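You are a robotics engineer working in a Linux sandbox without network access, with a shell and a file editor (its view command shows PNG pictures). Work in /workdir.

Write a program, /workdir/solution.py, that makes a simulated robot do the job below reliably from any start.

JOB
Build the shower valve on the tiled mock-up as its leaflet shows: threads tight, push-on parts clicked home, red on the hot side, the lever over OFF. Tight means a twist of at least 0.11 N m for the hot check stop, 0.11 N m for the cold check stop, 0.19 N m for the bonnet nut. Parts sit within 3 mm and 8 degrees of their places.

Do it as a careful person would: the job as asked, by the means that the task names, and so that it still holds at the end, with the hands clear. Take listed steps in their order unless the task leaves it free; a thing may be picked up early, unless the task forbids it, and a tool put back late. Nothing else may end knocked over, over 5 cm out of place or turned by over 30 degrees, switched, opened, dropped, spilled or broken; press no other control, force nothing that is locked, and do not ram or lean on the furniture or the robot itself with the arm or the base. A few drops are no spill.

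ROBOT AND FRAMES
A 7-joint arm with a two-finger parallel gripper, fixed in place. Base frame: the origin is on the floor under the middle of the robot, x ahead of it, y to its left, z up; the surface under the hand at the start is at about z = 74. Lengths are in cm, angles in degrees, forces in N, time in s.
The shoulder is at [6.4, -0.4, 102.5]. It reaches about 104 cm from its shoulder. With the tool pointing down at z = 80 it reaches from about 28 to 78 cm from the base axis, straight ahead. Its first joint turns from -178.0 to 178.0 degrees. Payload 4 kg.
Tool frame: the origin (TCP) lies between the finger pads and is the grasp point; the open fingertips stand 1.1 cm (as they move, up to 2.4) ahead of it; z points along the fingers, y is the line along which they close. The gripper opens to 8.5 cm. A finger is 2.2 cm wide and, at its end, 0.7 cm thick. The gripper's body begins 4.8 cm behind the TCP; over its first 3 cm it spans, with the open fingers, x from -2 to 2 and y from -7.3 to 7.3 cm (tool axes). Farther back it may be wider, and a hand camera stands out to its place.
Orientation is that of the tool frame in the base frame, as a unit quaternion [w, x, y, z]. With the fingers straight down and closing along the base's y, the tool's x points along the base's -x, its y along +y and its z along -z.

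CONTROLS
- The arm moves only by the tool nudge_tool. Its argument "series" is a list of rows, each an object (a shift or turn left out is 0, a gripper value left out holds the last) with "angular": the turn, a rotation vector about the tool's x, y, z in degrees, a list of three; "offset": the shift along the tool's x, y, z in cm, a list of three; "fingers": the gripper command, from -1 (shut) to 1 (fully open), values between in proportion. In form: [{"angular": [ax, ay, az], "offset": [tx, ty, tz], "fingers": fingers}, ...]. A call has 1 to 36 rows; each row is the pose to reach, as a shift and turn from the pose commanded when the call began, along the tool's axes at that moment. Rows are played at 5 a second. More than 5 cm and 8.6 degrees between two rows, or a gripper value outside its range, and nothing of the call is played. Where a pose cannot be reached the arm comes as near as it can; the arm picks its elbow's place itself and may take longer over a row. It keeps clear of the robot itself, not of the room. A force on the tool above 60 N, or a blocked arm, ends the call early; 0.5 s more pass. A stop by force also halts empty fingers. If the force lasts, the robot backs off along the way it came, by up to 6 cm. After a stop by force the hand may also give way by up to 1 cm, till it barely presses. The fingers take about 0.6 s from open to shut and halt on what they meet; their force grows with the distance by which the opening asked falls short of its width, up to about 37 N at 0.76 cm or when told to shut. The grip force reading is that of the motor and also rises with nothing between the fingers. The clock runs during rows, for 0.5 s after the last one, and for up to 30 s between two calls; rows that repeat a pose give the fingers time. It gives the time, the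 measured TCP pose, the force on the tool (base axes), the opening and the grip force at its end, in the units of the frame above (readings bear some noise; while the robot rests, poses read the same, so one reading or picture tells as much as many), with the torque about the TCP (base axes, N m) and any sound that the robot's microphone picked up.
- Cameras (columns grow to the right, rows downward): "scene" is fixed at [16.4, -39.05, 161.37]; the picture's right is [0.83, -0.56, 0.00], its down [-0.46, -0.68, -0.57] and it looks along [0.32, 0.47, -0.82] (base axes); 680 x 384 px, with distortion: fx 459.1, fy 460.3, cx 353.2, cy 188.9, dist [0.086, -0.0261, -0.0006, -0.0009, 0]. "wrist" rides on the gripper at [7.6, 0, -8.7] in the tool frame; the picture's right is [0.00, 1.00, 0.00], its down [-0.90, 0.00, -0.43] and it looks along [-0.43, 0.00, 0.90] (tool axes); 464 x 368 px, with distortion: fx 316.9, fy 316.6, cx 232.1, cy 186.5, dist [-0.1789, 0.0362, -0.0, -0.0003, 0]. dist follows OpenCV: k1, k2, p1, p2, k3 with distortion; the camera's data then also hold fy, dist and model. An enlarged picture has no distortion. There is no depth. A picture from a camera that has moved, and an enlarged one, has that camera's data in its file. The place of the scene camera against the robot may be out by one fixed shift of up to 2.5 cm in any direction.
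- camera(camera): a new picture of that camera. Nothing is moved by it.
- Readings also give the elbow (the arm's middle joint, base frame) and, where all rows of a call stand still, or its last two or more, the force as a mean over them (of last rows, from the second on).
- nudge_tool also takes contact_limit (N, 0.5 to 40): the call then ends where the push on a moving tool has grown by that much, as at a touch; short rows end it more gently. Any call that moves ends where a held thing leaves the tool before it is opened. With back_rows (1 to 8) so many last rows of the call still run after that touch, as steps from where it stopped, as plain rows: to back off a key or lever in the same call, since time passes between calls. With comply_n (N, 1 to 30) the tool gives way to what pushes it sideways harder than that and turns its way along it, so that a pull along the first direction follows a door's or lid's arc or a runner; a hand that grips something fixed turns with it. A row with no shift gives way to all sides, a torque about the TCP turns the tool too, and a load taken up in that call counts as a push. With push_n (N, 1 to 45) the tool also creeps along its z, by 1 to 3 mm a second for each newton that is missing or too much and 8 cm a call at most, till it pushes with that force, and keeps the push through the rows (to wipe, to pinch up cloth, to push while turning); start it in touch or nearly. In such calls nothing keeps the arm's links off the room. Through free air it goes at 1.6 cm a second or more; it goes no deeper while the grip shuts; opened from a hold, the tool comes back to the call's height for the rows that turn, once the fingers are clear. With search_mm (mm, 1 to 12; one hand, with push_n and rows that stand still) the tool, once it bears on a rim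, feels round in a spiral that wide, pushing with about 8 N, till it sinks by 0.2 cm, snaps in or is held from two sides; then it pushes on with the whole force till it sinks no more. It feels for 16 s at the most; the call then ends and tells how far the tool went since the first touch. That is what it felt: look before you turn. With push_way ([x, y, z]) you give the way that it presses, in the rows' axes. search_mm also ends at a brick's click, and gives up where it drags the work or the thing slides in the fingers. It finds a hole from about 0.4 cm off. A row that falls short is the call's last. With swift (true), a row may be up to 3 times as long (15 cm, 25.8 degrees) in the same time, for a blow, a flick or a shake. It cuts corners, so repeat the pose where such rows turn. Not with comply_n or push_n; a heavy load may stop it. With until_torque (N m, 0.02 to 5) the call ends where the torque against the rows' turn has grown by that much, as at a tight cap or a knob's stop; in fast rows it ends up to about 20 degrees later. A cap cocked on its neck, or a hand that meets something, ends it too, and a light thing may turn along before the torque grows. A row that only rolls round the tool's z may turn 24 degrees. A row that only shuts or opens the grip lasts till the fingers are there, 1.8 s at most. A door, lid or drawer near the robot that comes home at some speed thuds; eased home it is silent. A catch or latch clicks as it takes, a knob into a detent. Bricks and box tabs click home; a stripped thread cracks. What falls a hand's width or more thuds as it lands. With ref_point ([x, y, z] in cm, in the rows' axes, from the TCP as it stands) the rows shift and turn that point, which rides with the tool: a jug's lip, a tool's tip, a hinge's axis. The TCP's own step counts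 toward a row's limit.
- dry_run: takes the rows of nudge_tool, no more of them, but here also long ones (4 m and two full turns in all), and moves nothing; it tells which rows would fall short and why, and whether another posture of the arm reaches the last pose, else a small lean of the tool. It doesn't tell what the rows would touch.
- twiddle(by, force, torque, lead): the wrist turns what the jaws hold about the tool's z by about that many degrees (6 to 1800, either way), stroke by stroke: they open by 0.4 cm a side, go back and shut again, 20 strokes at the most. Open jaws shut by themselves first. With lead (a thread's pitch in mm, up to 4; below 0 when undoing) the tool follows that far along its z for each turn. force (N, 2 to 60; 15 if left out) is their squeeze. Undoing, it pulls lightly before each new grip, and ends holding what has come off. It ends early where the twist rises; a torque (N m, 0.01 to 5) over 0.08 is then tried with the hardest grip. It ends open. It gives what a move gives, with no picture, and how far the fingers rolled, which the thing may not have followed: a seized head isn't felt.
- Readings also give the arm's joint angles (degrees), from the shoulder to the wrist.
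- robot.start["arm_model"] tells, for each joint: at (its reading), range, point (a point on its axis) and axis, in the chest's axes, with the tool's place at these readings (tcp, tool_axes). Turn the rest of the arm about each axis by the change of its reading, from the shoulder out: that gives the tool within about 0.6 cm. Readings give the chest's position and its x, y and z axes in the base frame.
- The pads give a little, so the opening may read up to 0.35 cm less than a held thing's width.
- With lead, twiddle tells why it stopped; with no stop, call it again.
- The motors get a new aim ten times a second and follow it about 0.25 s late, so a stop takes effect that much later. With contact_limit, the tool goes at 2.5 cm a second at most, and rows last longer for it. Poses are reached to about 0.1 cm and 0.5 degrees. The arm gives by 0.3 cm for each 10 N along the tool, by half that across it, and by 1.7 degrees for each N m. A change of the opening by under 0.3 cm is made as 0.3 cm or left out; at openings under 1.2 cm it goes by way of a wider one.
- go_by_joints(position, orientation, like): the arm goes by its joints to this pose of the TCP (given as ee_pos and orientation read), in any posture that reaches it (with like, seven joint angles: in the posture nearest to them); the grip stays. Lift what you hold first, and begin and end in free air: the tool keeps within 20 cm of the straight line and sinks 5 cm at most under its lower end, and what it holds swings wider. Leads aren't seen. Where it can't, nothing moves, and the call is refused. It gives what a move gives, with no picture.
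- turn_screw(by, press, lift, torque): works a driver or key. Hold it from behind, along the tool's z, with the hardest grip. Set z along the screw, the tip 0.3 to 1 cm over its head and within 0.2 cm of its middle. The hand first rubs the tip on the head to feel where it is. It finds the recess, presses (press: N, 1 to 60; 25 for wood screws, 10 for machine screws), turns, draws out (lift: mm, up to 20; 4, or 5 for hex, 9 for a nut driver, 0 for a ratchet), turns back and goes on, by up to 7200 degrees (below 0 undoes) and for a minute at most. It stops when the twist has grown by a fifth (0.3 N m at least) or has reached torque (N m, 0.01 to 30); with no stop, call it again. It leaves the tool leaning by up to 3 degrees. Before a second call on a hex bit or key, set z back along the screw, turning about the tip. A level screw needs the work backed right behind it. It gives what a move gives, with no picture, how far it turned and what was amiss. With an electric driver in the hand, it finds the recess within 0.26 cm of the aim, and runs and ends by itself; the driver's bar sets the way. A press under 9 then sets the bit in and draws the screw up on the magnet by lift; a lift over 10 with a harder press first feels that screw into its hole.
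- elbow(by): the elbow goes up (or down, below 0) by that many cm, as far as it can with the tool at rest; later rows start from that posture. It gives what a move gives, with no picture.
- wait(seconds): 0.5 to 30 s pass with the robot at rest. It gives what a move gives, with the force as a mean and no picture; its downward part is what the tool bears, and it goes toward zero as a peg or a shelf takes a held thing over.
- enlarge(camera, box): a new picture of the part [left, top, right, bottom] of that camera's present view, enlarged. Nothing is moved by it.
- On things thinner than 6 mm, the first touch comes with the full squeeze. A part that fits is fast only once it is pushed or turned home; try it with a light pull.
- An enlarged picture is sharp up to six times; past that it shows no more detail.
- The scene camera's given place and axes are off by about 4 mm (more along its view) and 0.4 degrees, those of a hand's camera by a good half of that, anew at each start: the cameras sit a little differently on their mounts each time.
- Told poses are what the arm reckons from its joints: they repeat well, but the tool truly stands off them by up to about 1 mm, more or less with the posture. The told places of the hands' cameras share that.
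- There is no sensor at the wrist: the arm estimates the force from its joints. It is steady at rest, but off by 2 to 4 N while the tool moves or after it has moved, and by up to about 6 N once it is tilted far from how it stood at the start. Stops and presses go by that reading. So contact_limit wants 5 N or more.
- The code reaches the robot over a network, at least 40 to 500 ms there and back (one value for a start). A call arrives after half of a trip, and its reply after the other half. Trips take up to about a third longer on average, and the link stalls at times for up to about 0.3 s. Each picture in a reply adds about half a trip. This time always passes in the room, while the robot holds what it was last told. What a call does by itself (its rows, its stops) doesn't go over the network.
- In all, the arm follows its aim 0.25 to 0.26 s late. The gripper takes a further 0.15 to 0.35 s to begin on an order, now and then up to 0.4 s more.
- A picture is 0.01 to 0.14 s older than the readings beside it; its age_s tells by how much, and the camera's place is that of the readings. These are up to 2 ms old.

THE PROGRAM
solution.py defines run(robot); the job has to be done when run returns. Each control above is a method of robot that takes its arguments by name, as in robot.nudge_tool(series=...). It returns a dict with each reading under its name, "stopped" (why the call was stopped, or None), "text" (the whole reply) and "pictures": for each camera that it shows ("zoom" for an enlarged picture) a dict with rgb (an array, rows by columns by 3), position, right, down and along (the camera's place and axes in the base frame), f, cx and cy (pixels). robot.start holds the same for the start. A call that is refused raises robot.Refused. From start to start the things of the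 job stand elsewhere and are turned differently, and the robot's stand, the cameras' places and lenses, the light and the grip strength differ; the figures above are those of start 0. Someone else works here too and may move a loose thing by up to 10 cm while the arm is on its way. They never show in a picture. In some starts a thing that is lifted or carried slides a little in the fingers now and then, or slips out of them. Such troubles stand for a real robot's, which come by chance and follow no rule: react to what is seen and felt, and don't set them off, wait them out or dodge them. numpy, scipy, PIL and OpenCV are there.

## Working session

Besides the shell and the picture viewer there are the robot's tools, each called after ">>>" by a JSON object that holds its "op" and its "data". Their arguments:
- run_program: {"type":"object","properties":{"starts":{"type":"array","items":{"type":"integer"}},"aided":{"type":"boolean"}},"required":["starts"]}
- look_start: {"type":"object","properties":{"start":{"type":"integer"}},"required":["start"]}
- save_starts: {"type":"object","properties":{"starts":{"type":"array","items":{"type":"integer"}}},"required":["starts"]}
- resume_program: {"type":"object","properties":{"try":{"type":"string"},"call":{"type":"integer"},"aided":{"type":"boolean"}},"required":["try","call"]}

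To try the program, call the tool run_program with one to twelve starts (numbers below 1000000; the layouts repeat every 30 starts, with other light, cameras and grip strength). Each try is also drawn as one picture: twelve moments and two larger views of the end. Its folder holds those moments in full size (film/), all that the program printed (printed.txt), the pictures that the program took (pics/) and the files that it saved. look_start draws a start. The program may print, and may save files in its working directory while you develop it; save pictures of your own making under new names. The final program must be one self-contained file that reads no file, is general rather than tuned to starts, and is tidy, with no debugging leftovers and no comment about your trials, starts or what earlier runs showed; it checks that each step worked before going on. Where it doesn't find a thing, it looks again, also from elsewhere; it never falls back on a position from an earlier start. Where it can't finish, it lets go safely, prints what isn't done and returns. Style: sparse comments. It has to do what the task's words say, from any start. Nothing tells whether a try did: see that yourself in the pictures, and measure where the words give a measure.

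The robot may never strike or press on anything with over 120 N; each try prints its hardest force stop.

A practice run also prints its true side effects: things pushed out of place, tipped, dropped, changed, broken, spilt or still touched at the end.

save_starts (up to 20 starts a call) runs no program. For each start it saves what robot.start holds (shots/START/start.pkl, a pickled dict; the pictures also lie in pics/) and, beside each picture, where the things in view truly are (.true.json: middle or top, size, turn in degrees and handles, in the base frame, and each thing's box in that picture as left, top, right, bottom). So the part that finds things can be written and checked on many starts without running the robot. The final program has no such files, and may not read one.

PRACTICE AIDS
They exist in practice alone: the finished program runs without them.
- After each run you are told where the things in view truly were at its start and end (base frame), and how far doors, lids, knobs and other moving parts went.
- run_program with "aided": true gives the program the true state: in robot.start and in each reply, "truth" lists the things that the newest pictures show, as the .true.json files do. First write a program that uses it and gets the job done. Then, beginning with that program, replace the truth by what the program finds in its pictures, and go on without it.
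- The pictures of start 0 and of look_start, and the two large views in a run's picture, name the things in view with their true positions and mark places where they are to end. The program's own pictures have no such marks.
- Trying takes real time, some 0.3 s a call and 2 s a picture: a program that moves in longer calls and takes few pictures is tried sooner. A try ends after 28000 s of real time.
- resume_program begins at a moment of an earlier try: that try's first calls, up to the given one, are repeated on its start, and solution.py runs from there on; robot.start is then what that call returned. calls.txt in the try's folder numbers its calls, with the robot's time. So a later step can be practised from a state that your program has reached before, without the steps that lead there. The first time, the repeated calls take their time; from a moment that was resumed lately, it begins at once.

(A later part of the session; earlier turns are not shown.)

>>> {"op": "run_program", "data": {"starts": [0,1,7,8,10,16,17,18,19], "aided": true}}

```text
start 0: the program ran to its end; ended at 1085 s after 461 calls; force stops 0; side effects: none; picture: runs/023_start0/film.png
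truly, at the start (base frame, cm): scald limit ring middle [65.2, -5.6, 74.8], turned 154.0 degrees; chrome sleeve middle [36.8, -20.5, 76.5], turned 81.0 degrees; shower trim plate middle [42.2, 24.6, 75.6], turned 90.0 degrees; hot check stop middle [35.2, -13.2, 75.0], turned 112.0 degrees; cold check stop middle [44.5, 4.1, 75.0], turned -56.0 degrees; mixer cartridge middle [64.1, -17.9, 75.7], turned -116.0 degrees; bonnet nut middle [56.7, -8.6, 75.3], turned 31.0 degrees; handle spline middle [59.8, -26.3, 74.9], turned 137.0 degrees; shower lever middle [71.3, 30.3, 75.8], turned 8.0 degrees; index cap middle [78.6, -19.4, 74.7], turned 144.0 degrees; air fill nipple middle [52.0, 54.2, 77.4], turned -90.0 degrees; hammer arrestor middle [59.0, 54.2, 78.9], turned -90.0 degrees; blue riser pipe middle [52.0, 60.8, 77.6], turned -90.0 degrees; test gauge middle [66.0, 54.2, 78.6], turned -90.0 degrees; red riser pipe middle [59.0, 60.8, 77.6], turned -90.0 degrees
truly, at the end (base frame, cm): chrome sleeve middle [60.0, 8.0, 82.1], turned 156.0 degrees; shower trim plate middle [60.1, 8.0, 81.4], turned -90.0 degrees; shower lever middle [56.8, 8.1, 86.6], turned -91.0 degrees; index cap middle [60.0, 8.0, 88.6], turned 169.0 degrees
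mixer cartridge: the part slipped out of the fingers
mixer cartridge: the part slipped out of the fingers
The valve is built.

start 1: the program ran to its end; ended at 1002 s after 423 calls; force stops 0; side effects: none; picture: runs/023_start1/film.png
truly, at the start (base frame, cm): scald limit ring middle [50.9, -40.6, 74.8], turned 62.0 degrees; chrome sleeve middle [83.9, -28.4, 76.5], turned -55.0 degrees; shower trim plate middle [49.9, 23.8, 75.6], turned -60.0 degrees; hot check stop middle [58.2, -22.0, 75.0], turned -113.0 degrees; cold check stop middle [42.8, -39.7, 75.0], turned 79.0 degrees; mixer cartridge middle [64.7, -31.9, 75.7], turned -125.0 degrees; bonnet nut middle [62.2, -44.2, 75.3], turned 40.0 degrees; handle spline middle [51.0, -24.6, 74.9], turned 107.0 degrees; shower lever middle [76.9, 28.9, 75.8], turned -133.0 degrees; index cap middle [36.2, -11.1, 74.7], turned 112.0 degrees; shower valve leaflet middle [83.4, -0.2, 87.3], turned -86.0 degrees
truly, at the end (base frame, cm): chrome sleeve middle [60.0, -2.0, 82.1], turned -145.0 degrees; shower trim plate middle [60.1, -2.0, 81.4], turned -90.0 degrees; shower lever middle [56.8, -2.0, 86.6], turned -91.0 degrees; index cap middle [60.0, -2.0, 88.6], turned 124.0 degrees
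The valve is built.

start 7: the program ran to its end; ended at 1001 s after 453 calls; force stops 0; side effects: none; picture: runs/023_start7/film.png
truly, at the start (base frame, cm): scald limit ring middle [34.4, -24.9, 74.8], turned 60.0 degrees; chrome sleeve middle [45.9, -6.9, 76.5], turned 54.0 degrees; shower trim plate middle [43.4, 26.3, 75.6], turned -109.0 degrees; hot check stop middle [72.3, -24.6, 75.0], turned -121.0 degrees; cold check stop middle [73.0, -18.0, 75.0], turned 165.0 degrees; mixer cartridge middle [61.0, -24.1, 75.7], turned 26.0 degrees; bonnet nut middle [47.9, -36.2, 75.3], turned -100.0 degrees; handle spline middle [51.4, -30.3, 74.9], turned 111.0 degrees; shower lever middle [67.6, 20.7, 75.8], turned 18.0 degrees; index cap middle [57.2, -16.8, 74.7], turned 179.0 degrees; hammer arrestor middle [59.0, 44.2, 78.9], turned -90.0 degrees; air fill nipple middle [52.0, 44.2, 77.4], turned -90.0 degrees; test gauge middle [66.0, 44.2, 78.6], turned -90.0 degrees; blue riser pipe middle [52.0, 50.8, 77.6], turned -90.0 degrees; red riser pipe middle [59.0, 50.8, 77.6], turned -90.0 degrees; white riser pipe middle [66.0, 50.8, 77.6], turned -90.0 degrees
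truly, at the end (base frame, cm): chrome sleeve middle [60.0, -2.0, 82.1], turned 4.0 degrees; shower trim plate middle [60.1, -2.0, 81.4], turned -90.0 degrees; shower lever middle [56.8, -2.0, 86.6], turned -90.0 degrees; index cap middle [60.0, -2.0, 88.6], turned 98.0 degrees
cold check stop: the part slipped out of the fingers
The valve is built.

start 8: the program ran to its end; ended at 1039 s after 409 calls; force stops 0; side effects: none; picture: runs/023_start8/film.png
truly, at the start (base frame, cm): scald limit ring middle [21.1, -59.7, 74.8], turned -95.0 degrees; chrome sleeve middle [34.0, -44.7, 76.5], turned -10.0 degrees; shower trim plate middle [62.0, -10.7, 75.6], turned -100.0 degrees; hot check stop middle [35.8, -71.9, 75.0], turned -34.0 degrees; cold check stop middle [28.3, -60.7, 75.0], turned -88.0 degrees; mixer cartridge middle [40.2, -54.1, 75.7], turned 45.0 degrees; bonnet nut middle [23.8, -39.9, 75.3], turned -9.0 degrees; handle spline middle [52.6, -55.5, 74.9], turned 116.0 degrees; shower lever middle [72.9, -30.0, 75.8], turned -70.0 degrees; index cap middle [35.5, -63.3, 74.7], turned -167.0 degrees
truly, at the end (base frame, cm): chrome sleeve middle [55.2, -36.8, 82.1], turned 51.0 degrees; shower trim plate middle [55.2, -36.9, 81.4], turned -135.0 degrees; shower lever middle [52.8, -34.5, 86.6], turned -134.0 degrees; index cap middle [55.2, -36.8, 88.6], turned -142.0 degrees
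The valve is built.

start 10: the program ran to its end; ended at 1126 s after 473 calls; force stops 0; side effects: none; picture: runs/023_start10/film.png
truly, at the start (base frame, cm): scald limit ring middle [71.9, -19.2, 74.8], turned 35.0 degrees; chrome sleeve middle [67.0, -25.5, 76.5], turned -173.0 degrees; shower trim plate middle [56.7, 24.9, 75.6], turned -145.0 degrees; hot check stop middle [43.5, -15.7, 75.0], turned -143.0 degrees; cold check stop middle [72.7, -39.1, 75.0], turned 55.0 degrees; mixer cartridge middle [46.7, -0.6, 75.7], turned -78.0 degrees; bonnet nut middle [56.8, -16.7, 75.3], turned -157.0 degrees; handle spline middle [52.1, -24.3, 74.9], turned 111.0 degrees; shower lever middle [81.5, 30.5, 75.8], turned 143.0 degrees; index cap middle [65.7, -32.6, 74.7], turned -20.0 degrees; air fill nipple middle [52.0, 44.2, 77.4], turned -90.0 degrees; hammer arrestor middle [59.0, 44.2, 78.9], turned -90.0 degrees; blue riser pipe middle [52.0, 50.8, 77.6], turned -90.0 degrees; red riser pipe middle [59.0, 50.8, 77.6], turned -90.0 degrees; test gauge middle [66.0, 44.2, 78.6], turned -90.0 degrees
truly, at the end (base frame, cm): chrome sleeve middle [60.0, -2.0, 82.1], turned 162.0 degrees; shower trim plate middle [60.1, -2.0, 81.4], turned -90.0 degrees; shower lever middle [56.8, -2.0, 86.6], turned -90.0 degrees; index cap middle [60.0, -2.0, 88.6], turned 11.0 degrees
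mixer cartridge: the fingers met something on their way down
The valve is built.

start 16: the program ran to its end; ended at 970 s after 419 calls; force stops 0; side effects: none; picture: runs/023_start16/film.png
truly, at the start (base frame, cm): scald limit ring middle [74.7, 7.1, 74.8], turned -5.0 degrees; chrome sleeve middle [74.1, 30.0, 76.5], turned 78.0 degrees; shower trim plate middle [46.6, 55.7, 75.6], turned -94.0 degrees; hot check stop middle [44.8, 26.2, 75.0], turned -56.0 degrees; cold check stop middle [54.7, 14.3, 75.0], turned -10.0 degrees; mixer cartridge middle [70.2, -10.3, 75.7], turned -25.0 degrees; bonnet nut middle [35.1, 9.5, 75.3], turned 122.0 degrees; handle spline middle [62.1, 9.1, 74.9], turned 73.0 degrees; shower lever middle [63.8, 51.8, 75.8], turned 132.0 degrees; index cap middle [55.9, -0.1, 74.7], turned 29.0 degrees
truly, at the end (base frame, cm): chrome sleeve middle [60.0, 28.1, 82.1], turned 108.0 degrees; shower trim plate middle [60.1, 28.1, 81.4], turned -91.0 degrees; shower lever middle [56.8, 28.0, 86.6], turned -90.0 degrees; index cap middle [60.0, 28.0, 88.6], turned 29.0 degrees
The valve is built.

start 17: the program ran to its end; ended at 1830 s after 927 calls; force stops 0; side effects: none; picture: runs/023_start17/film.png
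truly, at the start (base frame, cm): scald limit ring middle [79.5, -36.1, 74.8], turned 117.0 degrees; chrome sleeve middle [66.8, -26.5, 76.5], turned 95.0 degrees; shower trim plate middle [39.4, 19.4, 75.6], turned -91.0 degrees; hot check stop middle [64.8, -9.2, 75.0], turned -144.0 degrees; cold check stop middle [45.9, -16.8, 75.0], turned 81.0 degrees; mixer cartridge middle [52.4, -28.1, 75.7], turned -80.0 degrees; bonnet nut middle [41.1, 0.0, 75.3], turned 142.0 degrees; handle spline middle [59.2, -22.2, 74.9], turned -119.0 degrees; shower lever middle [61.0, 27.2, 75.8], turned 166.0 degrees; index cap middle [65.8, -14.9, 74.7], turned 6.0 degrees
truly, at the end (base frame, cm): scald limit ring middle [79.5, -36.1, 74.8], turned 117.0 degrees; chrome sleeve middle [66.8, -26.5, 76.5], turned 95.0 degrees; shower trim plate middle [39.4, 19.4, 75.6], turned -91.0 degrees; hot check stop middle [63.0, 7.0, 76.2], turned 85.0 degrees; cold check stop middle [45.9, -16.8, 75.0], turned 81.0 degrees; mixer cartridge middle [52.4, -28.1, 75.7], turned -80.0 degrees; bonnet nut middle [41.1, 0.0, 75.3], turned 142.0 degrees; handle spline middle [59.2, -22.2, 74.9], turned -119.0 degrees; shower lever middle [61.0, 27.2, 75.8], turned 166.0 degrees; index cap middle [65.8, -14.9, 74.7], turned 6.0 degrees
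hot check stop: the part slipped out of the fingers
hot check stop: it is not where it was
hot check stop: it is not where it was
hot check stop: the hand cannot take it where it lies
hot check stop: the hand cannot take it where it lies
hot check stop: the hand cannot take it where it lies
hot check stop: the hand cannot take it where it lies
hot check stop: the hand cannot take it where it lies
hot check stop: the hand cannot take it where it lies
hot check stop: it is not where it was
Stopped: the hot check stop was not found. Not done: hot check stop, cold check stop, mixer cartridge, bonnet nut, scald limit ring, chrome sleeve, trim plate, handle spline, lever, index cap.

start 18: the program ran to its end; ended at 1455 s after 560 calls; force stops 0; side effects: none; picture: runs/023_start18/film.png
truly, at the start (base frame, cm): scald limit ring middle [23.7, -57.9, 74.8], turned 108.0 degrees; chrome sleeve middle [31.0, -61.8, 76.5], turned 174.0 degrees; shower trim plate middle [55.0, -11.9, 75.6], turned -100.0 degrees; hot check stop middle [25.2, -49.1, 75.0], turned 63.0 degrees; cold check stop middle [11.6, -53.5, 75.0], turned -15.0 degrees; mixer cartridge middle [33.2, -82.8, 75.7], turned -171.0 degrees; bonnet nut middle [36.7, -28.4, 75.3], turned 149.0 degrees; handle spline middle [28.5, -39.4, 74.9], turned 88.0 degrees; shower lever middle [84.1, -35.3, 75.8], turned 33.0 degrees; index cap middle [18.5, -62.6, 74.7], turned -93.0 degrees
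truly, at the end (base frame, cm): chrome sleeve middle [48.2, -43.8, 82.1], turned 154.0 degrees; shower trim plate middle [48.2, -43.9, 81.4], turned -135.0 degrees; shower lever middle [45.9, -41.4, 86.6], turned -138.0 degrees; index cap middle [48.1, -43.8, 88.6], turned -58.0 degrees
cold check stop: it is not where it was
The valve is built.

start 19: the program ran to its end; ended at 1035 s after 456 calls; force stops 0; side effects: none; picture: runs/023_start19/film.png
truly, at the start (base frame, cm): scald limit ring middle [56.6, -33.0, 74.8], turned -59.0 degrees; chrome sleeve middle [72.7, -5.5, 76.5], turned -23.0 degrees; shower trim plate middle [43.2, 34.6, 75.6], turned -160.0 degrees; hot check stop middle [65.6, -10.0, 75.0], turned 107.0 degrees; cold check stop middle [57.8, -19.0, 75.0], turned 39.0 degrees; mixer cartridge middle [63.8, -25.6, 75.7], turned 88.0 degrees; bonnet nut middle [71.6, -15.7, 75.3], turned -92.0 degrees; handle spline middle [36.5, 0.4, 74.9], turned 133.0 degrees; shower lever middle [66.3, 37.5, 75.8], turned 123.0 degrees; index cap middle [57.6, -9.9, 74.7], turned -156.0 degrees
truly, at the end (base frame, cm): chrome sleeve middle [60.0, 8.1, 82.1], turned 41.0 degrees; shower trim plate middle [60.0, 8.1, 81.4], turned -90.0 degrees; shower lever middle [56.8, 8.0, 86.6], turned -90.0 degrees; index cap middle [60.0, 8.0, 88.7], turned -145.0 degrees
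trim plate: it is not where it was
lever: the part slipped out of the fingers
The valve is built.
```

```bash
cd /workdir && grep -n "slipped" -B22 -A3 runs/023_start17/trace.txt | cut -c1-260 | head -50; grep "^[#*]" runs/023_start17/trace.txt | grep -v "sight" | sed -n '14,60p' | cut -c1-220
```

```text
53-  92.9 nudge 10  [64.02, -8.74, 84.21] [-40.0, 12.0, -0.0] F [1.0, 1.8, 2.0] w 8.52 j [7, 43, 20, 86, -10, 43, -26] 
54-  view 15 inspect hot check stop
55-* first hot check stop 0.85/13.3 at [64.79 -9.19 75.  ] tip 0 yaw 0 others [(-1,0.17,0,-180)] | true ([64.8, -9.2, 75.0], -144.0, 0)
56-  96.7 nudge 11  [64.0, -13.99, 82.96] [260.1, -23.7, -0.3] F [1.5, 0.8, -0.5] w 8.52 j [-17, 55, 18, 65, -39, 74, -56] 
57-  view 16 inspect hot check stop
58-* inspect hot check stop 0.84/25.7 at [64.8  -9.19 75.  ] tip 0 yaw 0 others [] | true ([64.8, -9.2, 75.0], -144.0, 0)
59-# DBG soundness 0.8
60-  100.1 nudge 5  [64.79, -10.16, 79.52] [269.8, -7.9, -0.1] F [0.4, 0.4, 2.5] w 8.52 j [-3, 55, 23, 69, -29, 64, -59] 
61-  101.2 elbow 0 {'by': 30} [64.8, -10.17, 79.53] [-89.8, -7.8, 0.0] F [-1.2, 0.1, 2.5] w 8.52 j [-8, 54, 13, 69, -21, 61, -64] ['out of reach, approached as far as the arm can: row 1']
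62-  102.4 nudge 1  [64.79, -10.17, 79.53] [-89.8, -7.8, 0.0] F [-1.1, 0.1, 2.9] w 3.6 j [-8, 54, 13, 69, -21, 61, -64] 
63-  view 17 hover hot check stop
64-* hover hot check stop 0.85/38.9 at [64.8  -9.18 75.  ] tip 0 yaw 0 others [(13,0.86,1,0)] | true ([64.8, -9.2, 75.0], -144.0, 0)
65-  103.8 nudge 2  [64.82, -10.0, 79.62] [269.8, -7.8, -0.0] F [-0.1, 1.4, 1.7] w 3.6 j [-7, 54, 13, 69, -21, 61, -64] 
66-  105.6 nudge 6 {'contact_limit': 7} [64.76, -10.0, 77.04] [269.8, -7.8, -0.0] F [1.8, 0.4, 1.8] w 3.6 j [-8, 56, 13, 70, -22, 58, -63] 
67-  106.6 nudge 2  [64.71, -10.04, 77.0] [-89.9, -8.1, -0.2] F [1.4, 0.9, 2.8] w 3.6 j [-8, 56, 13, 70, -22, 59, -63] 
68-  107.5 nudge 2  [64.85, -10.04, 77.01] [-89.9, -8.0, -0.1] F [0.6, 0.4, 2.6] w 3.6 j [-8, 56, 13, 69, -21, 59, -63] 
69-  108.5 nudge 2  [64.85, -10.04, 77.02] [-89.9, -8.0, -0.1] F [0.7, 0.3, 2.7] w 3.6 j [-8, 56, 13, 69, -21, 59, -63] 
70-  109.7 nudge 1  [64.84, -10.05, 77.02] [-89.9, -8.4, 0.3] F [1.1, 0.0, 0.8] w 2.08 j [-8, 56, 12, 70, -22, 58, -63] 
71-  111.4 nudge 4 {'contact_limit': 30} [64.84, -10.05, 79.55] [-89.9, -8.3, 0.3] F [0.3, 2.4, -1.3] w 2.04 j [-8, 54, 13, 69, -21, 61, -63] 
72-  114.0 nudge 10  [67.34, -1.87, 84.4] [-36.6, -7.9, 0.2] F [0.5, 1.0, 2.6] w 2.04 j [-3, 57, 4, 53, -8, 77, -29] 
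73-  116.6 nudge 10  [68.75, 8.86, 85.04] [29.6, -7.8, 0.2] F [0.7, 2.7, 1.6] w 2.04 j [8, 61, -5, 42, 7, 84, 18] 
74-  118.2 nudge 6  [60.7, 8.87, 85.08] [29.6, -7.7, 0.1] F [-0.4, 0.7, 2.6] w 0.0 j [8, 49, -6, 69, 7, 70, 15] ['stopped in row 6: the held thing left the tool; the commanded pose is now the measured one']
75:# hot check stop: the part slipped out of the fingers
76-  119.6 nudge 4  [60.72, 8.9, 89.07] [29.6, -7.7, 0.1] F [1.9, 2.1, 1.4] w 0.0 j [7, 46, -6, 66, 7, 75, 15] 
77-  121.9 nudge 9  [57.67, 8.91, 104.87] [-0.1, 25.4, 0.1] F [2.7, 2.6, 0.0] w 0.0 j [12, 14, -1, 96, 8, 46, -17] 
78-  123.3 nudge 1  [57.69, 8.91, 104.85] [-0.1, 25.3, 0.1] F [2.6, 2.7, -0.1] w 8.52 j [12, 14, -1, 96, 8, 46, -17] 
* first hot check stop 0.85/13.3 at [64.79 -9.19 75.  ] tip 0 yaw 0 others [(-1,0.17,0,-180)] | true ([64.8, -9.2, 75.0], -144.0, 0)
* inspect hot check stop 0.84/25.7 at [64.8  -9.19 75.  ] tip 0 yaw 0 others [] | true ([64.8, -9.2, 75.0], -144.0, 0)
# DBG soundness 0.8
* hover hot check stop 0.85/38.9 at [64.8  -9.18 75.  ] tip 0 yaw 0 others [(13,0.86,1,0)] | true ([64.8, -9.2, 75.0], -144.0, 0)
# hot check stop: the part slipped out of the fingers
* first hot check stop 0.42/3.5 at [60.87 -2.98 80.86] tip 90 yaw -90 others [(2,0.31,-1,0),(0,0.23,-1,0),(0,0.22,-1,0),(-2,0.14,-1,0)] | true ([63.0, 7.0, 76.2], 85.0, 0)
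* inspect hot check stop 0.35/4.4 at [60.87 -3.07 80.86] tip 90 yaw -91 others [(4,0.35,0,-90),(4,0.34,0,-90),(2,0.26,0,-180),(1,0.25,0,-180)] | true ([63.0, 7.0, 76.2], 85.0, 0)
# DBG soundness 0.26
* first hot check stop 0.45/5.4 at [60.8   8.92 80.86] tip 90 yaw 180 others [(3,0.34,-1,0),(1,0.25,-1,0),(0,0.22,-1,0),(0,0.2,-1,0)] | true ([63.0, 7.0, 76.2], 85.0, 0)
* inspect hot check stop 0.35/4.3 at [60.81  9.01 80.86] tip 90 yaw 90 others [(4,0.35,0,90),(3,0.29,0,-180),(0,0.22,-1,0),(0,0.21,0,0)] | true ([63.0, 7.0, 76.2], 85.0, 0)
# DBG soundness 0.18
* first hot check stop 0.36/2.5 at [60.94 -0.91 81.29] tip 82 yaw 180 others [(2,0.33,0,-180),(-2,0.14,-1,0),(-2,0.1,0,90)] | true ([63.0, 7.0, 76.2], 85.0, 0)
* inspect hot check stop 0.38/5.9 at [60.57 -0.55 79.19] tip 75 yaw -180 others [(2,0.28,0,-180),(1,0.25,0,-180),(0,0.22,0,0),(-1,0.21,1,0)] | true ([63.0, 7.0, 76.2], 85.0, 0)
# DBG soundness 0.22
* first hot check stop 0.44/4.0 at [61.02  6.71 80.77] tip 80 yaw 179 others [(2,0.29,0,-180),(-2,0.13,-1,0),(-2,0.09,0,90)] | true ([63.0, 7.0, 76.2], 85.0, 0)
* inspect hot check stop 0.25/1.1 at [60.17  6.65 78.47] tip 78 yaw 178 others [(0,0.23,0,180),(-2,0.16,1,0),(-3,0.14,0,0),(-4,0.13,-1,0)] | true ([63.0, 7.0, 76.2], 85.0, 0)
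# DBG soundness 0.11
* first hot check stop 0.25/0.6 at [62.33  2.51 81.53] tip 105 yaw 20 others [(-1,0.19,0,0),(-1,0.17,-1,0),(-1,0.15,0,-30),(-2,0.12,-1,0)] | true ([63.0, 7.0, 76.2], 85.0, 0)
* hover hot check stop 0.22/0.0 at [60.86 -3.07 80.86] tip 90 yaw -90 others [(-3,0.09,0,-120),(-4,0.0,0,-90)] | true ([63.0, 7.0, 76.2], 85.0, 0)
# hot check stop: it is not where it was
* first hot check stop 0.45/3.9 at [61.01 -3.19 81.  ] tip 89 yaw -90 others [(4,0.43,0,-90),(3,0.41,0,-90),(0,0.23,-1,0),(-1,0.18,0,90)] | true ([63.0, 7.0, 76.2], 85.0, 0)
* inspect hot check stop 0.40/6.4 at [61.06 -3.19 81.3 ] tip 84 yaw -89 others [(4,0.36,0,-90),(4,0.31,0,-180),(1,0.24,0,90),(0,0.21,0,-180)] | true ([63.0, 7.0, 76.2], 85.0, 0)
# DBG soundness 0.26
* hover hot check stop 0.24/1.3 at [61.06 -3.18 81.3 ] tip 84 yaw -89 others [(-3,0.08,0,-60),(-5,-0.01,0,-90)] | true ([63.0, 7.0, 76.2], 85.0, 0)
# hot check stop: it is not where it was
* first hot check stop 0.50/5.6 at [61.08 -3.2  81.3 ] tip 84 yaw -89 others [(4,0.46,0,-90),(2,0.34,0,90),(1,0.26,-1,0),(0,0.23,-1,0)] | true ([63.0, 7.0, 76.2], 85.0, 0)
* inspect hot check stop 0.38/5.2 at [60.58 -3.16 81.3 ] tip 86 yaw -90 others [(5,0.38,0,-90),(4,0.34,0,-90),(4,0.31,0,-180),(1,0.25,0,90)] | true ([63.0, 7.0, 76.2], 85.0, 0)
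# DBG soundness 0.19
* first hot check stop 0.44/5.0 at [60.86  8.9  80.86] tip 90 yaw 179 others [(1,0.29,-1,0),(1,0.25,-1,0),(0,0.2,-1,0),(-1,0.13,0,90)] | true ([63.0, 7.0, 76.2], 85.0, 0)
* inspect hot check stop 0.32/3.5 at [60.87  8.99 80.86] tip 90 yaw 91 others [(3,0.32,0,90),(3,0.28,0,180),(1,0.23,0,0),(0,0.23,0,-90)] | true ([63.0, 7.0, 76.2], 85.0, 0)
# DBG soundness 0.19
* first hot check stop 0.42/3.6 at [60.84 -3.07 80.86] tip 90 yaw -90 others [(1,0.29,-1,0),(1,0.27,-1,0),(0,0.21,-1,0),(-1,0.16,0,90)] | true ([63.0, 7.0, 76.2], 85.0, 0)
* inspect hot check stop 0.23/0.4 at [60.81 -2.95 80.86] tip 90 yaw 180 others [(0,0.23,0,180),(-2,0.17,0,0),(-2,0.17,-1,0),(-2,0.16,0,-90)] | true ([63.0, 7.0, 76.2], 85.0, 0)
# DBG soundness 0.15
* first hot check stop 0.45/4.2 at [61.02  6.31 80.75] tip 80 yaw -180 others [(1,0.28,0,-180),(-2,0.14,-1,0),(-2,0.07,0,90)] | true ([63.0, 7.0, 76.2], 85.0, 0)
* inspect hot check stop 0.22/0.2 at [60.83  6.69 80.41] tip 109 yaw -4 others [(0,0.21,0,-180),(-3,0.14,-1,0),(-4,0.13,0,0),(-4,0.12,1,0)] | true ([63.0, 7.0, 76.2], 85.0, 0)
# DBG soundness 0.1
* first hot check stop 0.62/8.3 at [38.9  24.46 74.06] tip 25 yaw -14 others [(-1,0.17,1,0),(-1,0.16,1,0),(-3,0.07,0,0)] | true ([63.0, 7.0, 76.2], 85.0, 0)
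* inspect hot check stop 0.41/7.1 at [38.93 24.38 73.65] tip 15 yaw 3 others [(3,0.3,1,0),(-3,0.14,1,0),(-4,0.12,1,0),(-5,0.1,1,0)] | true ([63.0, 7.0, 76.2], 85.0, 0)
# DBG soundness 0.41
# hot check stop: the hand cannot take it where it lies
* first hot check stop 0.85/12.4 at [39.01 24.65 73.37] tip 14 yaw -10 others [(11,0.77,1,0)] | true ([63.0, 7.0, 76.2], 85.0, 0)
* inspect hot check stop 0.41/7.0 at [39.09 24.82 73.18] tip 14 yaw -65 others [(7,0.41,1,0),(1,0.24,1,0),(0,0.23,1,0),(0,0.22,1,0)] | true ([63.0, 7.0, 76.2], 85.0, 0)
# DBG soundness 0.41
# hot check stop: the hand cannot take it where it lies
* first hot check stop 0.87/12.3 at [39.04 24.75 73.18] tip 14 yaw -67 others [] | true ([63.0, 7.0, 76.2], 85.0, 0)
* inspect hot check stop 0.41/6.6 at [38.98 24.71 73.4 ] tip 17 yaw -38 others [(7,0.41,1,0),(3,0.29,1,0),(1,0.24,1,0),(1,0.23,1,0)] | true ([63.0, 7.0, 76.2], 85.0, 0)
```

```bash
cd /workdir && grep "^[#*]" runs/023_start18/trace.txt | cut -c1-210 | awk '/== lever/{f=1} f' | head -40; grep "^[#*]" runs/023_start18/trace.txt | cut -c1-200 | head -50
```

```text
# DBG == lever 1243.2
* first lever 0.58/23.1 at [ 82.29 -32.58  75.8 ] tip 0 yaw -56 others [(17,0.55,-1,0),(6,0.33,0,-150),(5,0.33,0,30),(1,0.25,0,-60)] | true ([84.1, -35.3, 75.8], 33.0, 0)
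* inspect lever 0.61/44.9 at [ 82.28 -32.58  75.8 ] tip 0 yaw -56 others [(26,0.51,-1,0),(6,0.28,0,-60)] | true ([84.1, -35.3, 75.8], 33.0, 0)
# DBG soundness 0.53
* hover lever 0.62/68.4 at [ 82.29 -32.57  75.8 ] tip 0 yaw -56 others [(24,0.66,1,0)] | true ([84.1, -35.3, 75.8], 33.0, 0)
* held lever 0.18/-1.7 d [-0.17  0.01 -0.1 ] w [-0.9  5.8 -6.1] 0.41/8.1 d [ 0.65 -0.    0.67] w [ 1.  23.9  1.9] at [ 49.56 -42.87  90.2 ] | true ([48.1, -41.3, 87.9], -141.0, 27)
* held lever 0.39/8.2 d [-0.02  0.    0.03] w [2.3 0.3 3.7] 0.33/4.9 d [-0.73  0.11  0.65] w [4.  5.7 6.4] at [  0.57 -52.22  79.71] | true ([2.4, -49.8, 79.5], 143.0, 4)
* held lever 0.33/4.9 d [ 0.   -0.01 -0.01] w [-0.7  1.2 -1. ] 0.33/5.1 d [ 0.07  0.02 -0.11] w [-0.4  0.8 -0.7] at [  7.11 -47.97  77.79] | true ([5.0, -45.7, 77.7], -137.0, 4)
* first lever 0.68/29.0 at [  7.16 -48.34  75.84] tip 4 yaw 131 others [(28,0.66,1,0),(27,0.65,1,0),(17,0.55,-1,0),(8,0.38,0,30)] | true ([5.0, -45.7, 75.8], -140.0, 0)
* inspect lever 0.56/39.5 at [  7.17 -48.28  75.74] tip 3 yaw 130 others [(36,0.53,1,0),(20,0.42,-1,0),(7,0.29,-1,0),(4,0.26,0,30)] | true ([5.0, -45.7, 75.8], -140.0, 0)
# DBG soundness 0.51
* hover lever 0.55/58.4 at [  7.17 -48.27  75.74] tip 3 yaw 130 others [(19,0.56,1,0)] | true ([5.0, -45.7, 75.8], -140.0, 0)
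* held lever 0.60/19.3 d [-0.05  0.07 -0.11] w [-0.  -2.8  0.5] 0.61/19.3 d [-0.04  0.06 -0.14] w [ 0.  -3.4  0.5] at [ 48.13 -43.62  89.89] | true ([45.8, -41.3, 90.0], -135.0, 4)
* held lever 0.58/18.4 d [ 0.02 -0.   -0.06] w [ 0.  -1.4  0. ] 0.59/18.7 d [ 0.01  0.   -0.03] w [ 0.  -0.8  0.1] at [ 48.15 -43.66  89.93] | true ([45.8, -41.3, 89.8], -134.0, 2)
# DBG short 2.1 
# DBG searched 0.08 
* twist lever 0.70/29.5 at [ 47.96 -43.8   86.75] tip 0 yaw 133 | true ([45.8, -41.4, 86.7], -138.0, 1)
# DBG touch 5.12
# DBG push 15 [48.08, -43.79, 90.9] [-2.9, 3.0, 14.2] 
# DBG push 25 [48.08, -43.73, 90.8] [-3.7, 3.4, 24.3] heard: snap
# DBG foot 5.0
# DBG == index cap 1401.5
* first index cap 0.80/9.8 at [ 18.5  -62.59  74.76] tip 0 yaw 0 others [(5,0.48,1,0),(5,0.44,-1,0),(1,0.26,1,0),(0,0.23,0,60)] | true ([18.5, -62.6, 74.7], -93.0, 0)
* inspect index cap 0.80/20.0 at [ 18.5  -62.59  74.76] tip 0 yaw 0 others [(10,0.51,1,0),(9,0.48,1,0),(8,0.45,1,0),(7,0.41,1,0)] | true ([18.5, -62.6, 74.7], -93.0, 0)
# DBG soundness 0.74
* hover index cap 0.80/29.7 at [ 18.5  -62.59  74.76] tip 0 yaw 0 others [(10,0.79,1,0)] | true ([18.5, -62.6, 74.7], -93.0, 0)
* held index cap 0.42/3.2 d [0.   0.02 0.  ] w [-0.  -0.2  0. ] 0.42/3.4 d [-1.02  0.01  1.11] w [ 0. 18. -0.] at [ 48.15 -43.96  90.19] | true ([48.2, -44.0, 90.2], -58.0, 0)
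# DBG short 0.04 
# DBG touch 8.14
# DBG push 15 [48.06, -43.81, 91.79] [-2.4, 3.6, 14.9] 
# DBG push 25 [48.03, -43.77, 91.67] [-4.2, 4.3, 25.0] heard: snap
# DBG foot 7.98
# The valve is built.
# DBG fit [ 4.807e+01 -4.380e+01 -4.503e+01  1.500e-01 -1.300e-01 -1.300e-01
# DBG leaflet 0.3 [ 63.7 -66.7  74. ] -135.5
* survey trim plate 0.43/34.3 at [ 55.04 -11.82  75.65] tip 0 yaw 170 | true ([55.0, -11.9, 75.6], -100.0, 0)
* survey mixer cartridge 0.66/23.4 at [ 33.29 -82.65  75.75] tip 90 yaw -171 | true ([33.2, -82.8, 75.7], -171.0, 90)
* survey bonnet nut 0.92/24.1 at [ 36.7  -28.52  75.34] tip 0 yaw 0 | true ([36.7, -28.4, 75.3], 149.0, 0)
* survey scald limit ring 0.84/13.6 at [ 23.75 -57.77  74.8 ] tip 0 yaw 0 | true ([23.7, -57.9, 74.8], 108.0, 0)
* survey hot check stop 0.89/14.8 at [ 25.13 -48.99  75.  ] tip 0 yaw 0 | true ([25.2, -49.1, 75.0], 63.0, 0)
* survey cold check stop 0.96/14.3 at [ 11.62 -53.4   75.  ] tip 0 yaw 0 | true ([11.6, -53.5, 75.0], -15.0, 0)
* survey index cap 0.95/12.7 at [ 18.61 -62.53  74.76] tip 0 yaw 0 | true ([18.5, -62.6, 74.7], -93.0, 0)
* survey lever 0.35/8.3 at [ 27.26 -40.34  75.8 ] tip 0 yaw 50 | true ([84.1, -35.3, 75.8], 33.0, 0)
* survey chrome sleeve 0.49/16.2 at [ 31.08 -61.74  76.5 ] tip 0 yaw 0 | true ([31.0, -61.8, 76.5], 174.0, 0)
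* survey handle spline 0.70/9.6 at [ 28.53 -39.47  74.9 ] tip 90 yaw -89 | true ([28.5, -39.4, 74.9], 88.0, 90)
* first lever 0.19/-1.8 at [ 28.38 -40.55  76.08] tip 90 yaw 44 others [(-2,0.18,0,0),(-2,0.17,0,180),(-4,0.16,1,0),(-4,0.15,0,-90)] | true ([84.1, -35.3, 75.8], 33.0, 0)
* sight lever 0.39/8.7 at [ 38.75 -48.71  81.88] tip 90 yaw 143 | true ([84.1, -35.3, 75.8], 33.0, 0)
* first lever 0.46/12.7 at [ 38.   -46.93  81.88] tip 90 yaw -42 others [(11,0.43,0,-120),(10,0.49,0,-120),(10,0.42,0,30),(9,0.38,0,120)] | true ([84.1, -35.3, 75.8], 33.0, 0)
* inspect lever 0.29/6.9 at [ 39.44 -48.45  80.78] tip 98 yaw 135 others [(3,0.25,0,60),(1,0.23,0,-120),(1,0.23,0,-150),(-5,0.17,0,-60)] | true ([84.1, -35.3, 75.8], 33.0, 0)
# DBG soundness 0.15
* sight lever 0.33/5.9 at [ 41.3  -50.67  81.88] tip 90 yaw 135 | true ([84.1, -35.3, 75.8], 33.0, 0)
* first lever 0.43/11.0 at [ 41.16 -50.18  81.88] tip 90 yaw 136 others [(10,0.41,0,60),(9,0.41,0,-120),(8,0.4,0,60),(8,0.34,1,0)] | true ([84.1, -35.3, 75.8], 33.0, 0)
* inspect lever 0.29/7.5 at [ 41.07 -50.01  81.3 ] tip 90 yaw 136 others [(4,0.26,0,60),(0,0.22,0,60),(0,0.22,0,-150),(-1,0.21,0,30)] | true ([84.1, -35.3, 75.8], 33.0, 0)
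# DBG soundness 0.2
* sight lever 0.31/4.2 at [ 46.69 -44.79  83.08] tip 90 yaw -43 | true ([84.1, -35.3, 75.8], 33.0, 0)
* first lever 0.34/7.7 at [ 48.4  -44.35  82.8 ] tip 0 yaw 67 others [(6,0.34,-1,0),(5,0.33,0,30),(3,0.3,0,60),(2,0.28,0,-120)] | true ([84.1, -35.3, 75.8], 33.0, 0)
* inspect lever 0.27/4.8 at [ 48.12 -43.96  82.8 ] tip 180 yaw 130 others [(5,0.27,-1,0),(3,0.25,1,0),(2,0.24,-1,0),(0,0.22,1,0)] | true ([84.1, -35.3, 75.8], 33.0, 0)
# DBG soundness 0.24
* sight lever 0.25/1.5 at [ 25.68 -48.87  77.7 ] tip 180 yaw 82 | true ([84.1, -35.3, 75.8], 33.0, 0)
* sight lever 0.30/4.2 at [ 39.09 -37.24  81.88] tip 90 yaw -138 | true ([84.1, -35.3, 75.8], 33.0, 0)
* first lever 0.38/7.7 at [ 41.11 -48.81  81.88] tip 90 yaw 134 others [(7,0.35,0,30),(5,0.3,1,0),(3,0.27,1,0),(3,0.27,0,60)] | true ([84.1, -35.3, 75.8], 33.0, 0)
* inspect lever 0.30/8.0 at [ 40.68 -49.29  79.66] tip 79 yaw 136 others [(1,0.23,0,-120),(-1,0.2,0,30),(-2,0.2,0,150),(-3,0.2,1,0)] | true ([84.1, -35.3, 75.8], 33.0, 0)
# DBG soundness 0.18
* sight lever 0.28/2.8 at [ 35.32 -41.83  81.88] tip 90 yaw -131 | true ([84.1, -35.3, 75.8], 33.0, 0)
* sight lever 0.25/1.9 at [ 28.78 -38.23  75.8 ] tip 0 yaw 46 | true ([84.1, -35.3, 75.8], 33.0, 0)
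* sight lever 0.24/0.9 at [ 41.81 -48.18  81.6 ] tip 0 yaw 154 | true ([84.1, -35.3, 75.8], 33.0, 0)
* sight lever 0.42/10.9 at [ 37.42 -39.27  81.88] tip 90 yaw -140 | true ([84.1, -35.3, 75.8], 33.0, 0)
* first lever 0.34/5.9 at [ 40.89 -48.93  81.88] tip 90 yaw -148 others [(5,0.35,0,-30),(5,0.31,1,0),(4,0.33,0,30),(3,0.27,1,0)] | true ([84.1, -35.3, 75.8], 33.0, 0)
* inspect lever 0.33/7.9 at [ 40.68 -49.27  79.59] tip 105 yaw -55 others [(3,0.25,0,-150),(1,0.23,0,30),(0,0.23,0,30),(0,0.22,0,150)] | true ([84.1, -35.3, 75.8], 33.0, 0)
# DBG soundness 0.2
* sight lever 0.26/2.1 at [ 11.59 -53.51  77.7 ] tip 180 yaw -70 | true ([84.1, -35.3, 75.8], 33.0, 0)
* sight lever 0.26/2.3 at [ 11.81 -53.43  77.7 ] tip 0 yaw -57 | true ([84.1, -35.3, 75.8], 33.0, 0)
* sight lever 0.22/0.1 at [ 24.13 -49.42  77.7 ] tip 0 yaw -108 | true ([84.1, -35.3, 75.8], 33.0, 0)
* sight lever 0.55/17.4 at [ 43.03 -51.05  81.88] tip 90 yaw -49 | true ([84.1, -35.3, 75.8], 33.0, 0)
* first lever 0.53/13.4 at [ 42.86 -51.41  81.2 ] tip 95 yaw -46 others [(13,0.53,0,-150),(6,0.31,1,0),(3,0.29,0,60),(0,0.23,-1,0)] | true ([84.1, -35.3, 75.8], 33.0, 0)
* inspect lever 0.36/12.9 at [ 42.46 -51.17  79.92] tip 87 yaw -47 others [(6,0.29,0,-150),(4,0.26,0,-150),(-6,0.16,-1,0),(-8,0.16,1,0)] | true ([84.1, -35.3, 75.8], 33.0, 0)
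# DBG soundness 0.23
* sight lever 0.38/8.4 at [ 43.11 -51.04  81.88] tip 90 yaw -40 | true ([84.1, -35.3, 75.8], 33.0, 0)
* sight lever 0.30/4.4 at [ 54.93 -39.55  81.6 ] tip 0 yaw -117 | true ([84.1, -35.3, 75.8], 33.0, 0)
* sight lever 0.29/4.7 at [ 43.39 -51.18  81.6 ] tip 0 yaw 153 | true ([84.1, -35.3, 75.8], 33.0, 0)
* sight lever 0.36/5.9 at [ 44.99 -49.29  81.88] tip 90 yaw -133 | true ([84.1, -35.3, 75.8], 33.0, 0)
* first lever 0.28/3.0 at [ 45.73 -48.71  81.88] tip 90 yaw -134 others [(1,0.24,0,-30),(0,0.23,1,0),(-1,0.21,0,-60),(-5,0.11,-1,0)] | true ([84.1, -35.3, 75.8], 33.0, 0)
* inspect lever 0.21/-0.6 at [ 45.02 -47.85  83.69] tip 97 yaw -136 others [(-5,0.17,0,120),(-6,0.16,0,-30),(-8,0.14,0,-30),(-9,0.11,0,-120)] | true ([84.1, -35.3, 75.8], 33.0, 0)
```

```bash
cd /workdir && grep "  view" runs/023_start17/trace.txt | sed -n '19,60p' | awk '{printf "%s:%s ", $2, $3}'; python3 dev/sv.py 3 1.0 023_start17:4,5,18,3,6,1
```

```text
18:search 19:zoom 20:zoom 21:zoom 22:zoom 23:inspect 24:inspect 25:inspect 26:inspect 27:inspect 28:inspect 29:search 30:zoom 31:zoom 32:zoom 33:zoom 34:inspect 35:inspect 36:search 37:zoom 38:inspect 39:search 40:zoom 41:zoom 42:zoom 43:search 44:zoom 45:search 46:search 47:zoom 48:search 49:zoom 50:zoom 51:search 52:search 53:zoom 54:search 55:zoom 56:zoom 57:search 58:zoom 59:search 
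```

View /workdir/pics/m.png

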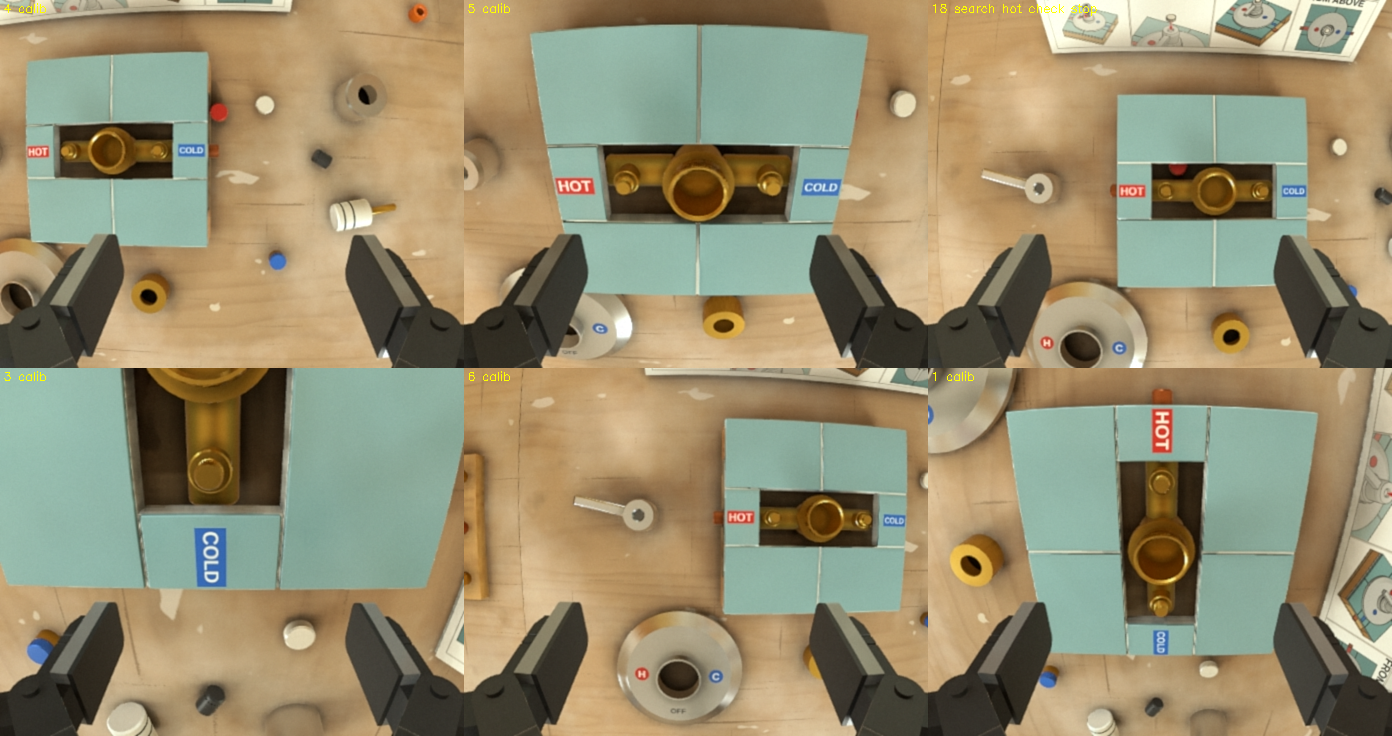

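View /workdir/runs/023_start17/film.png

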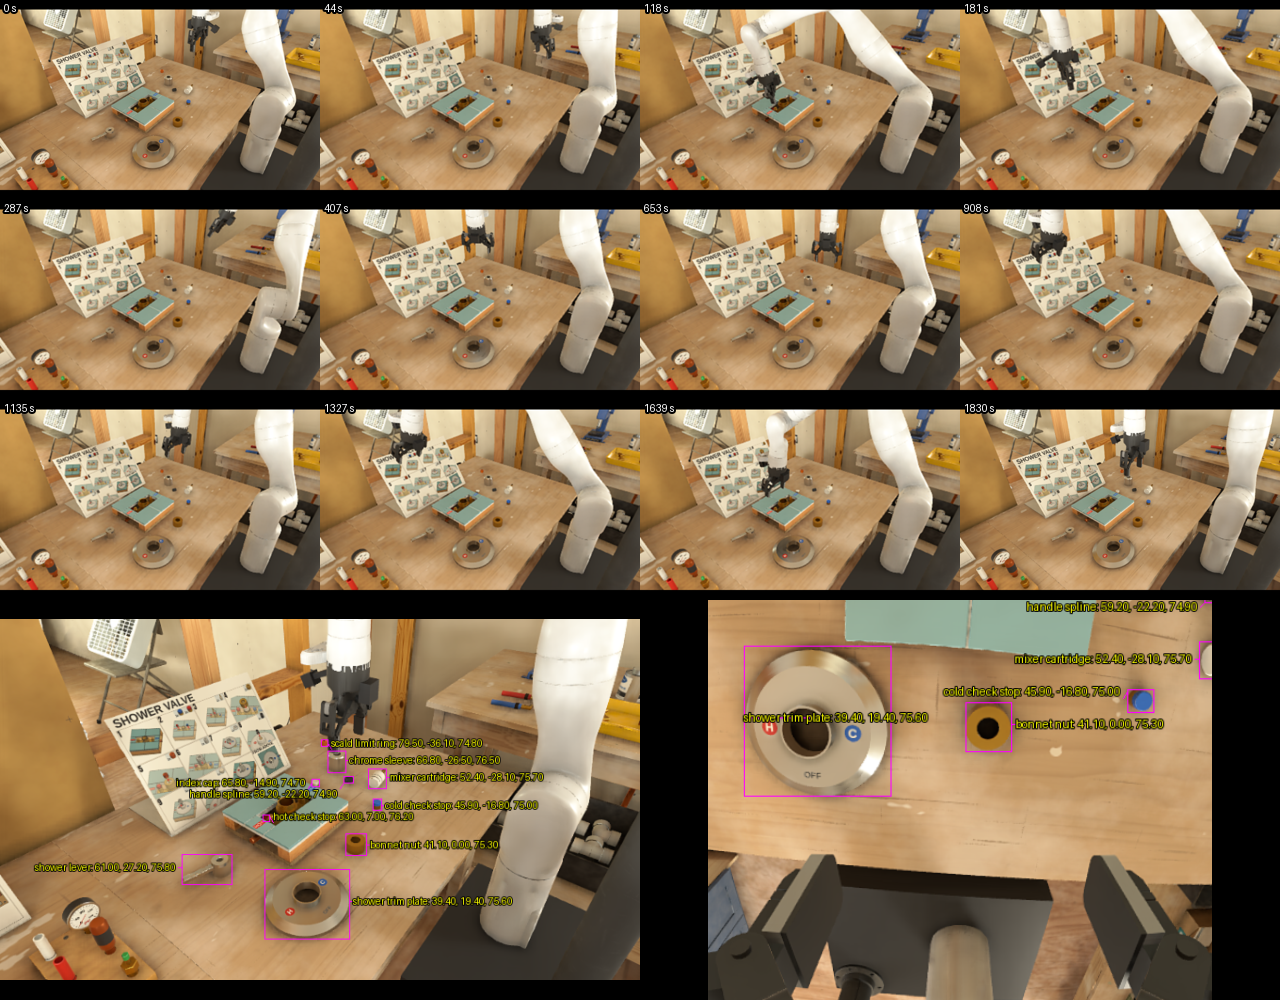

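```bash
cd /workdir && grep "^[#*]" runs/023_start18/trace.txt | cut -c1-200 | grep -E "lever.*at \[ ?8[0-9]" | head -5; grep -n "view 1[0-5] " runs/023_start18/trace.txt; for s in 0 1 7 8 10 16 18 19; do echo -n "$s: "; grep -c "view.*search" runs/023_start$s/trace.txt; done; python3 dev/sv.py 3 1.0 023_start18:9,10,11,12,13,14
```

```text
* sight lever 0.45/14.6 at [ 82.29 -32.62  75.8 ] tip 0 yaw 64 | true ([84.1, -35.3, 75.8], 33.0, 0)
* first lever 0.62/25.1 at [ 82.29 -32.57  75.8 ] tip 0 yaw -56 others [(18,0.57,-1,0),(16,0.48,1,0),(7,0.39,0,30),(6,0.34,0,30)] | true ([84.1, -35.3, 75.8], 33.0, 0)
* inspect lever 0.63/47.0 at [ 82.27 -32.56  75.8 ] tip 0 yaw -56 others [(27,0.51,-1,0),(9,0.32,0,30),(8,0.31,0,-150)] | true ([84.1, -35.3, 75.8], 33.0, 0)
* first lever 0.58/23.1 at [ 82.29 -32.58  75.8 ] tip 0 yaw -56 others [(17,0.55,-1,0),(6,0.33,0,-150),(5,0.33,0,30),(1,0.25,0,-60)] | true ([84.1, -35.3, 75.8], 33.0, 0)
* inspect lever 0.61/44.9 at [ 82.28 -32.58  75.8 ] tip 0 yaw -56 others [(26,0.51,-1,0),(6,0.28,0,-60)] | true ([84.1, -35.3, 75.8], 33.0, 0)
30:  view 10 survey
34:  view 11 survey
36:  view 12 survey
38:  view 13 survey
40:  view 14 survey
53:  view 15 inspect lever
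0: 2
1: 0
7: 3
8: 0
10: 0
16: 0
18: 8
19: 1
```

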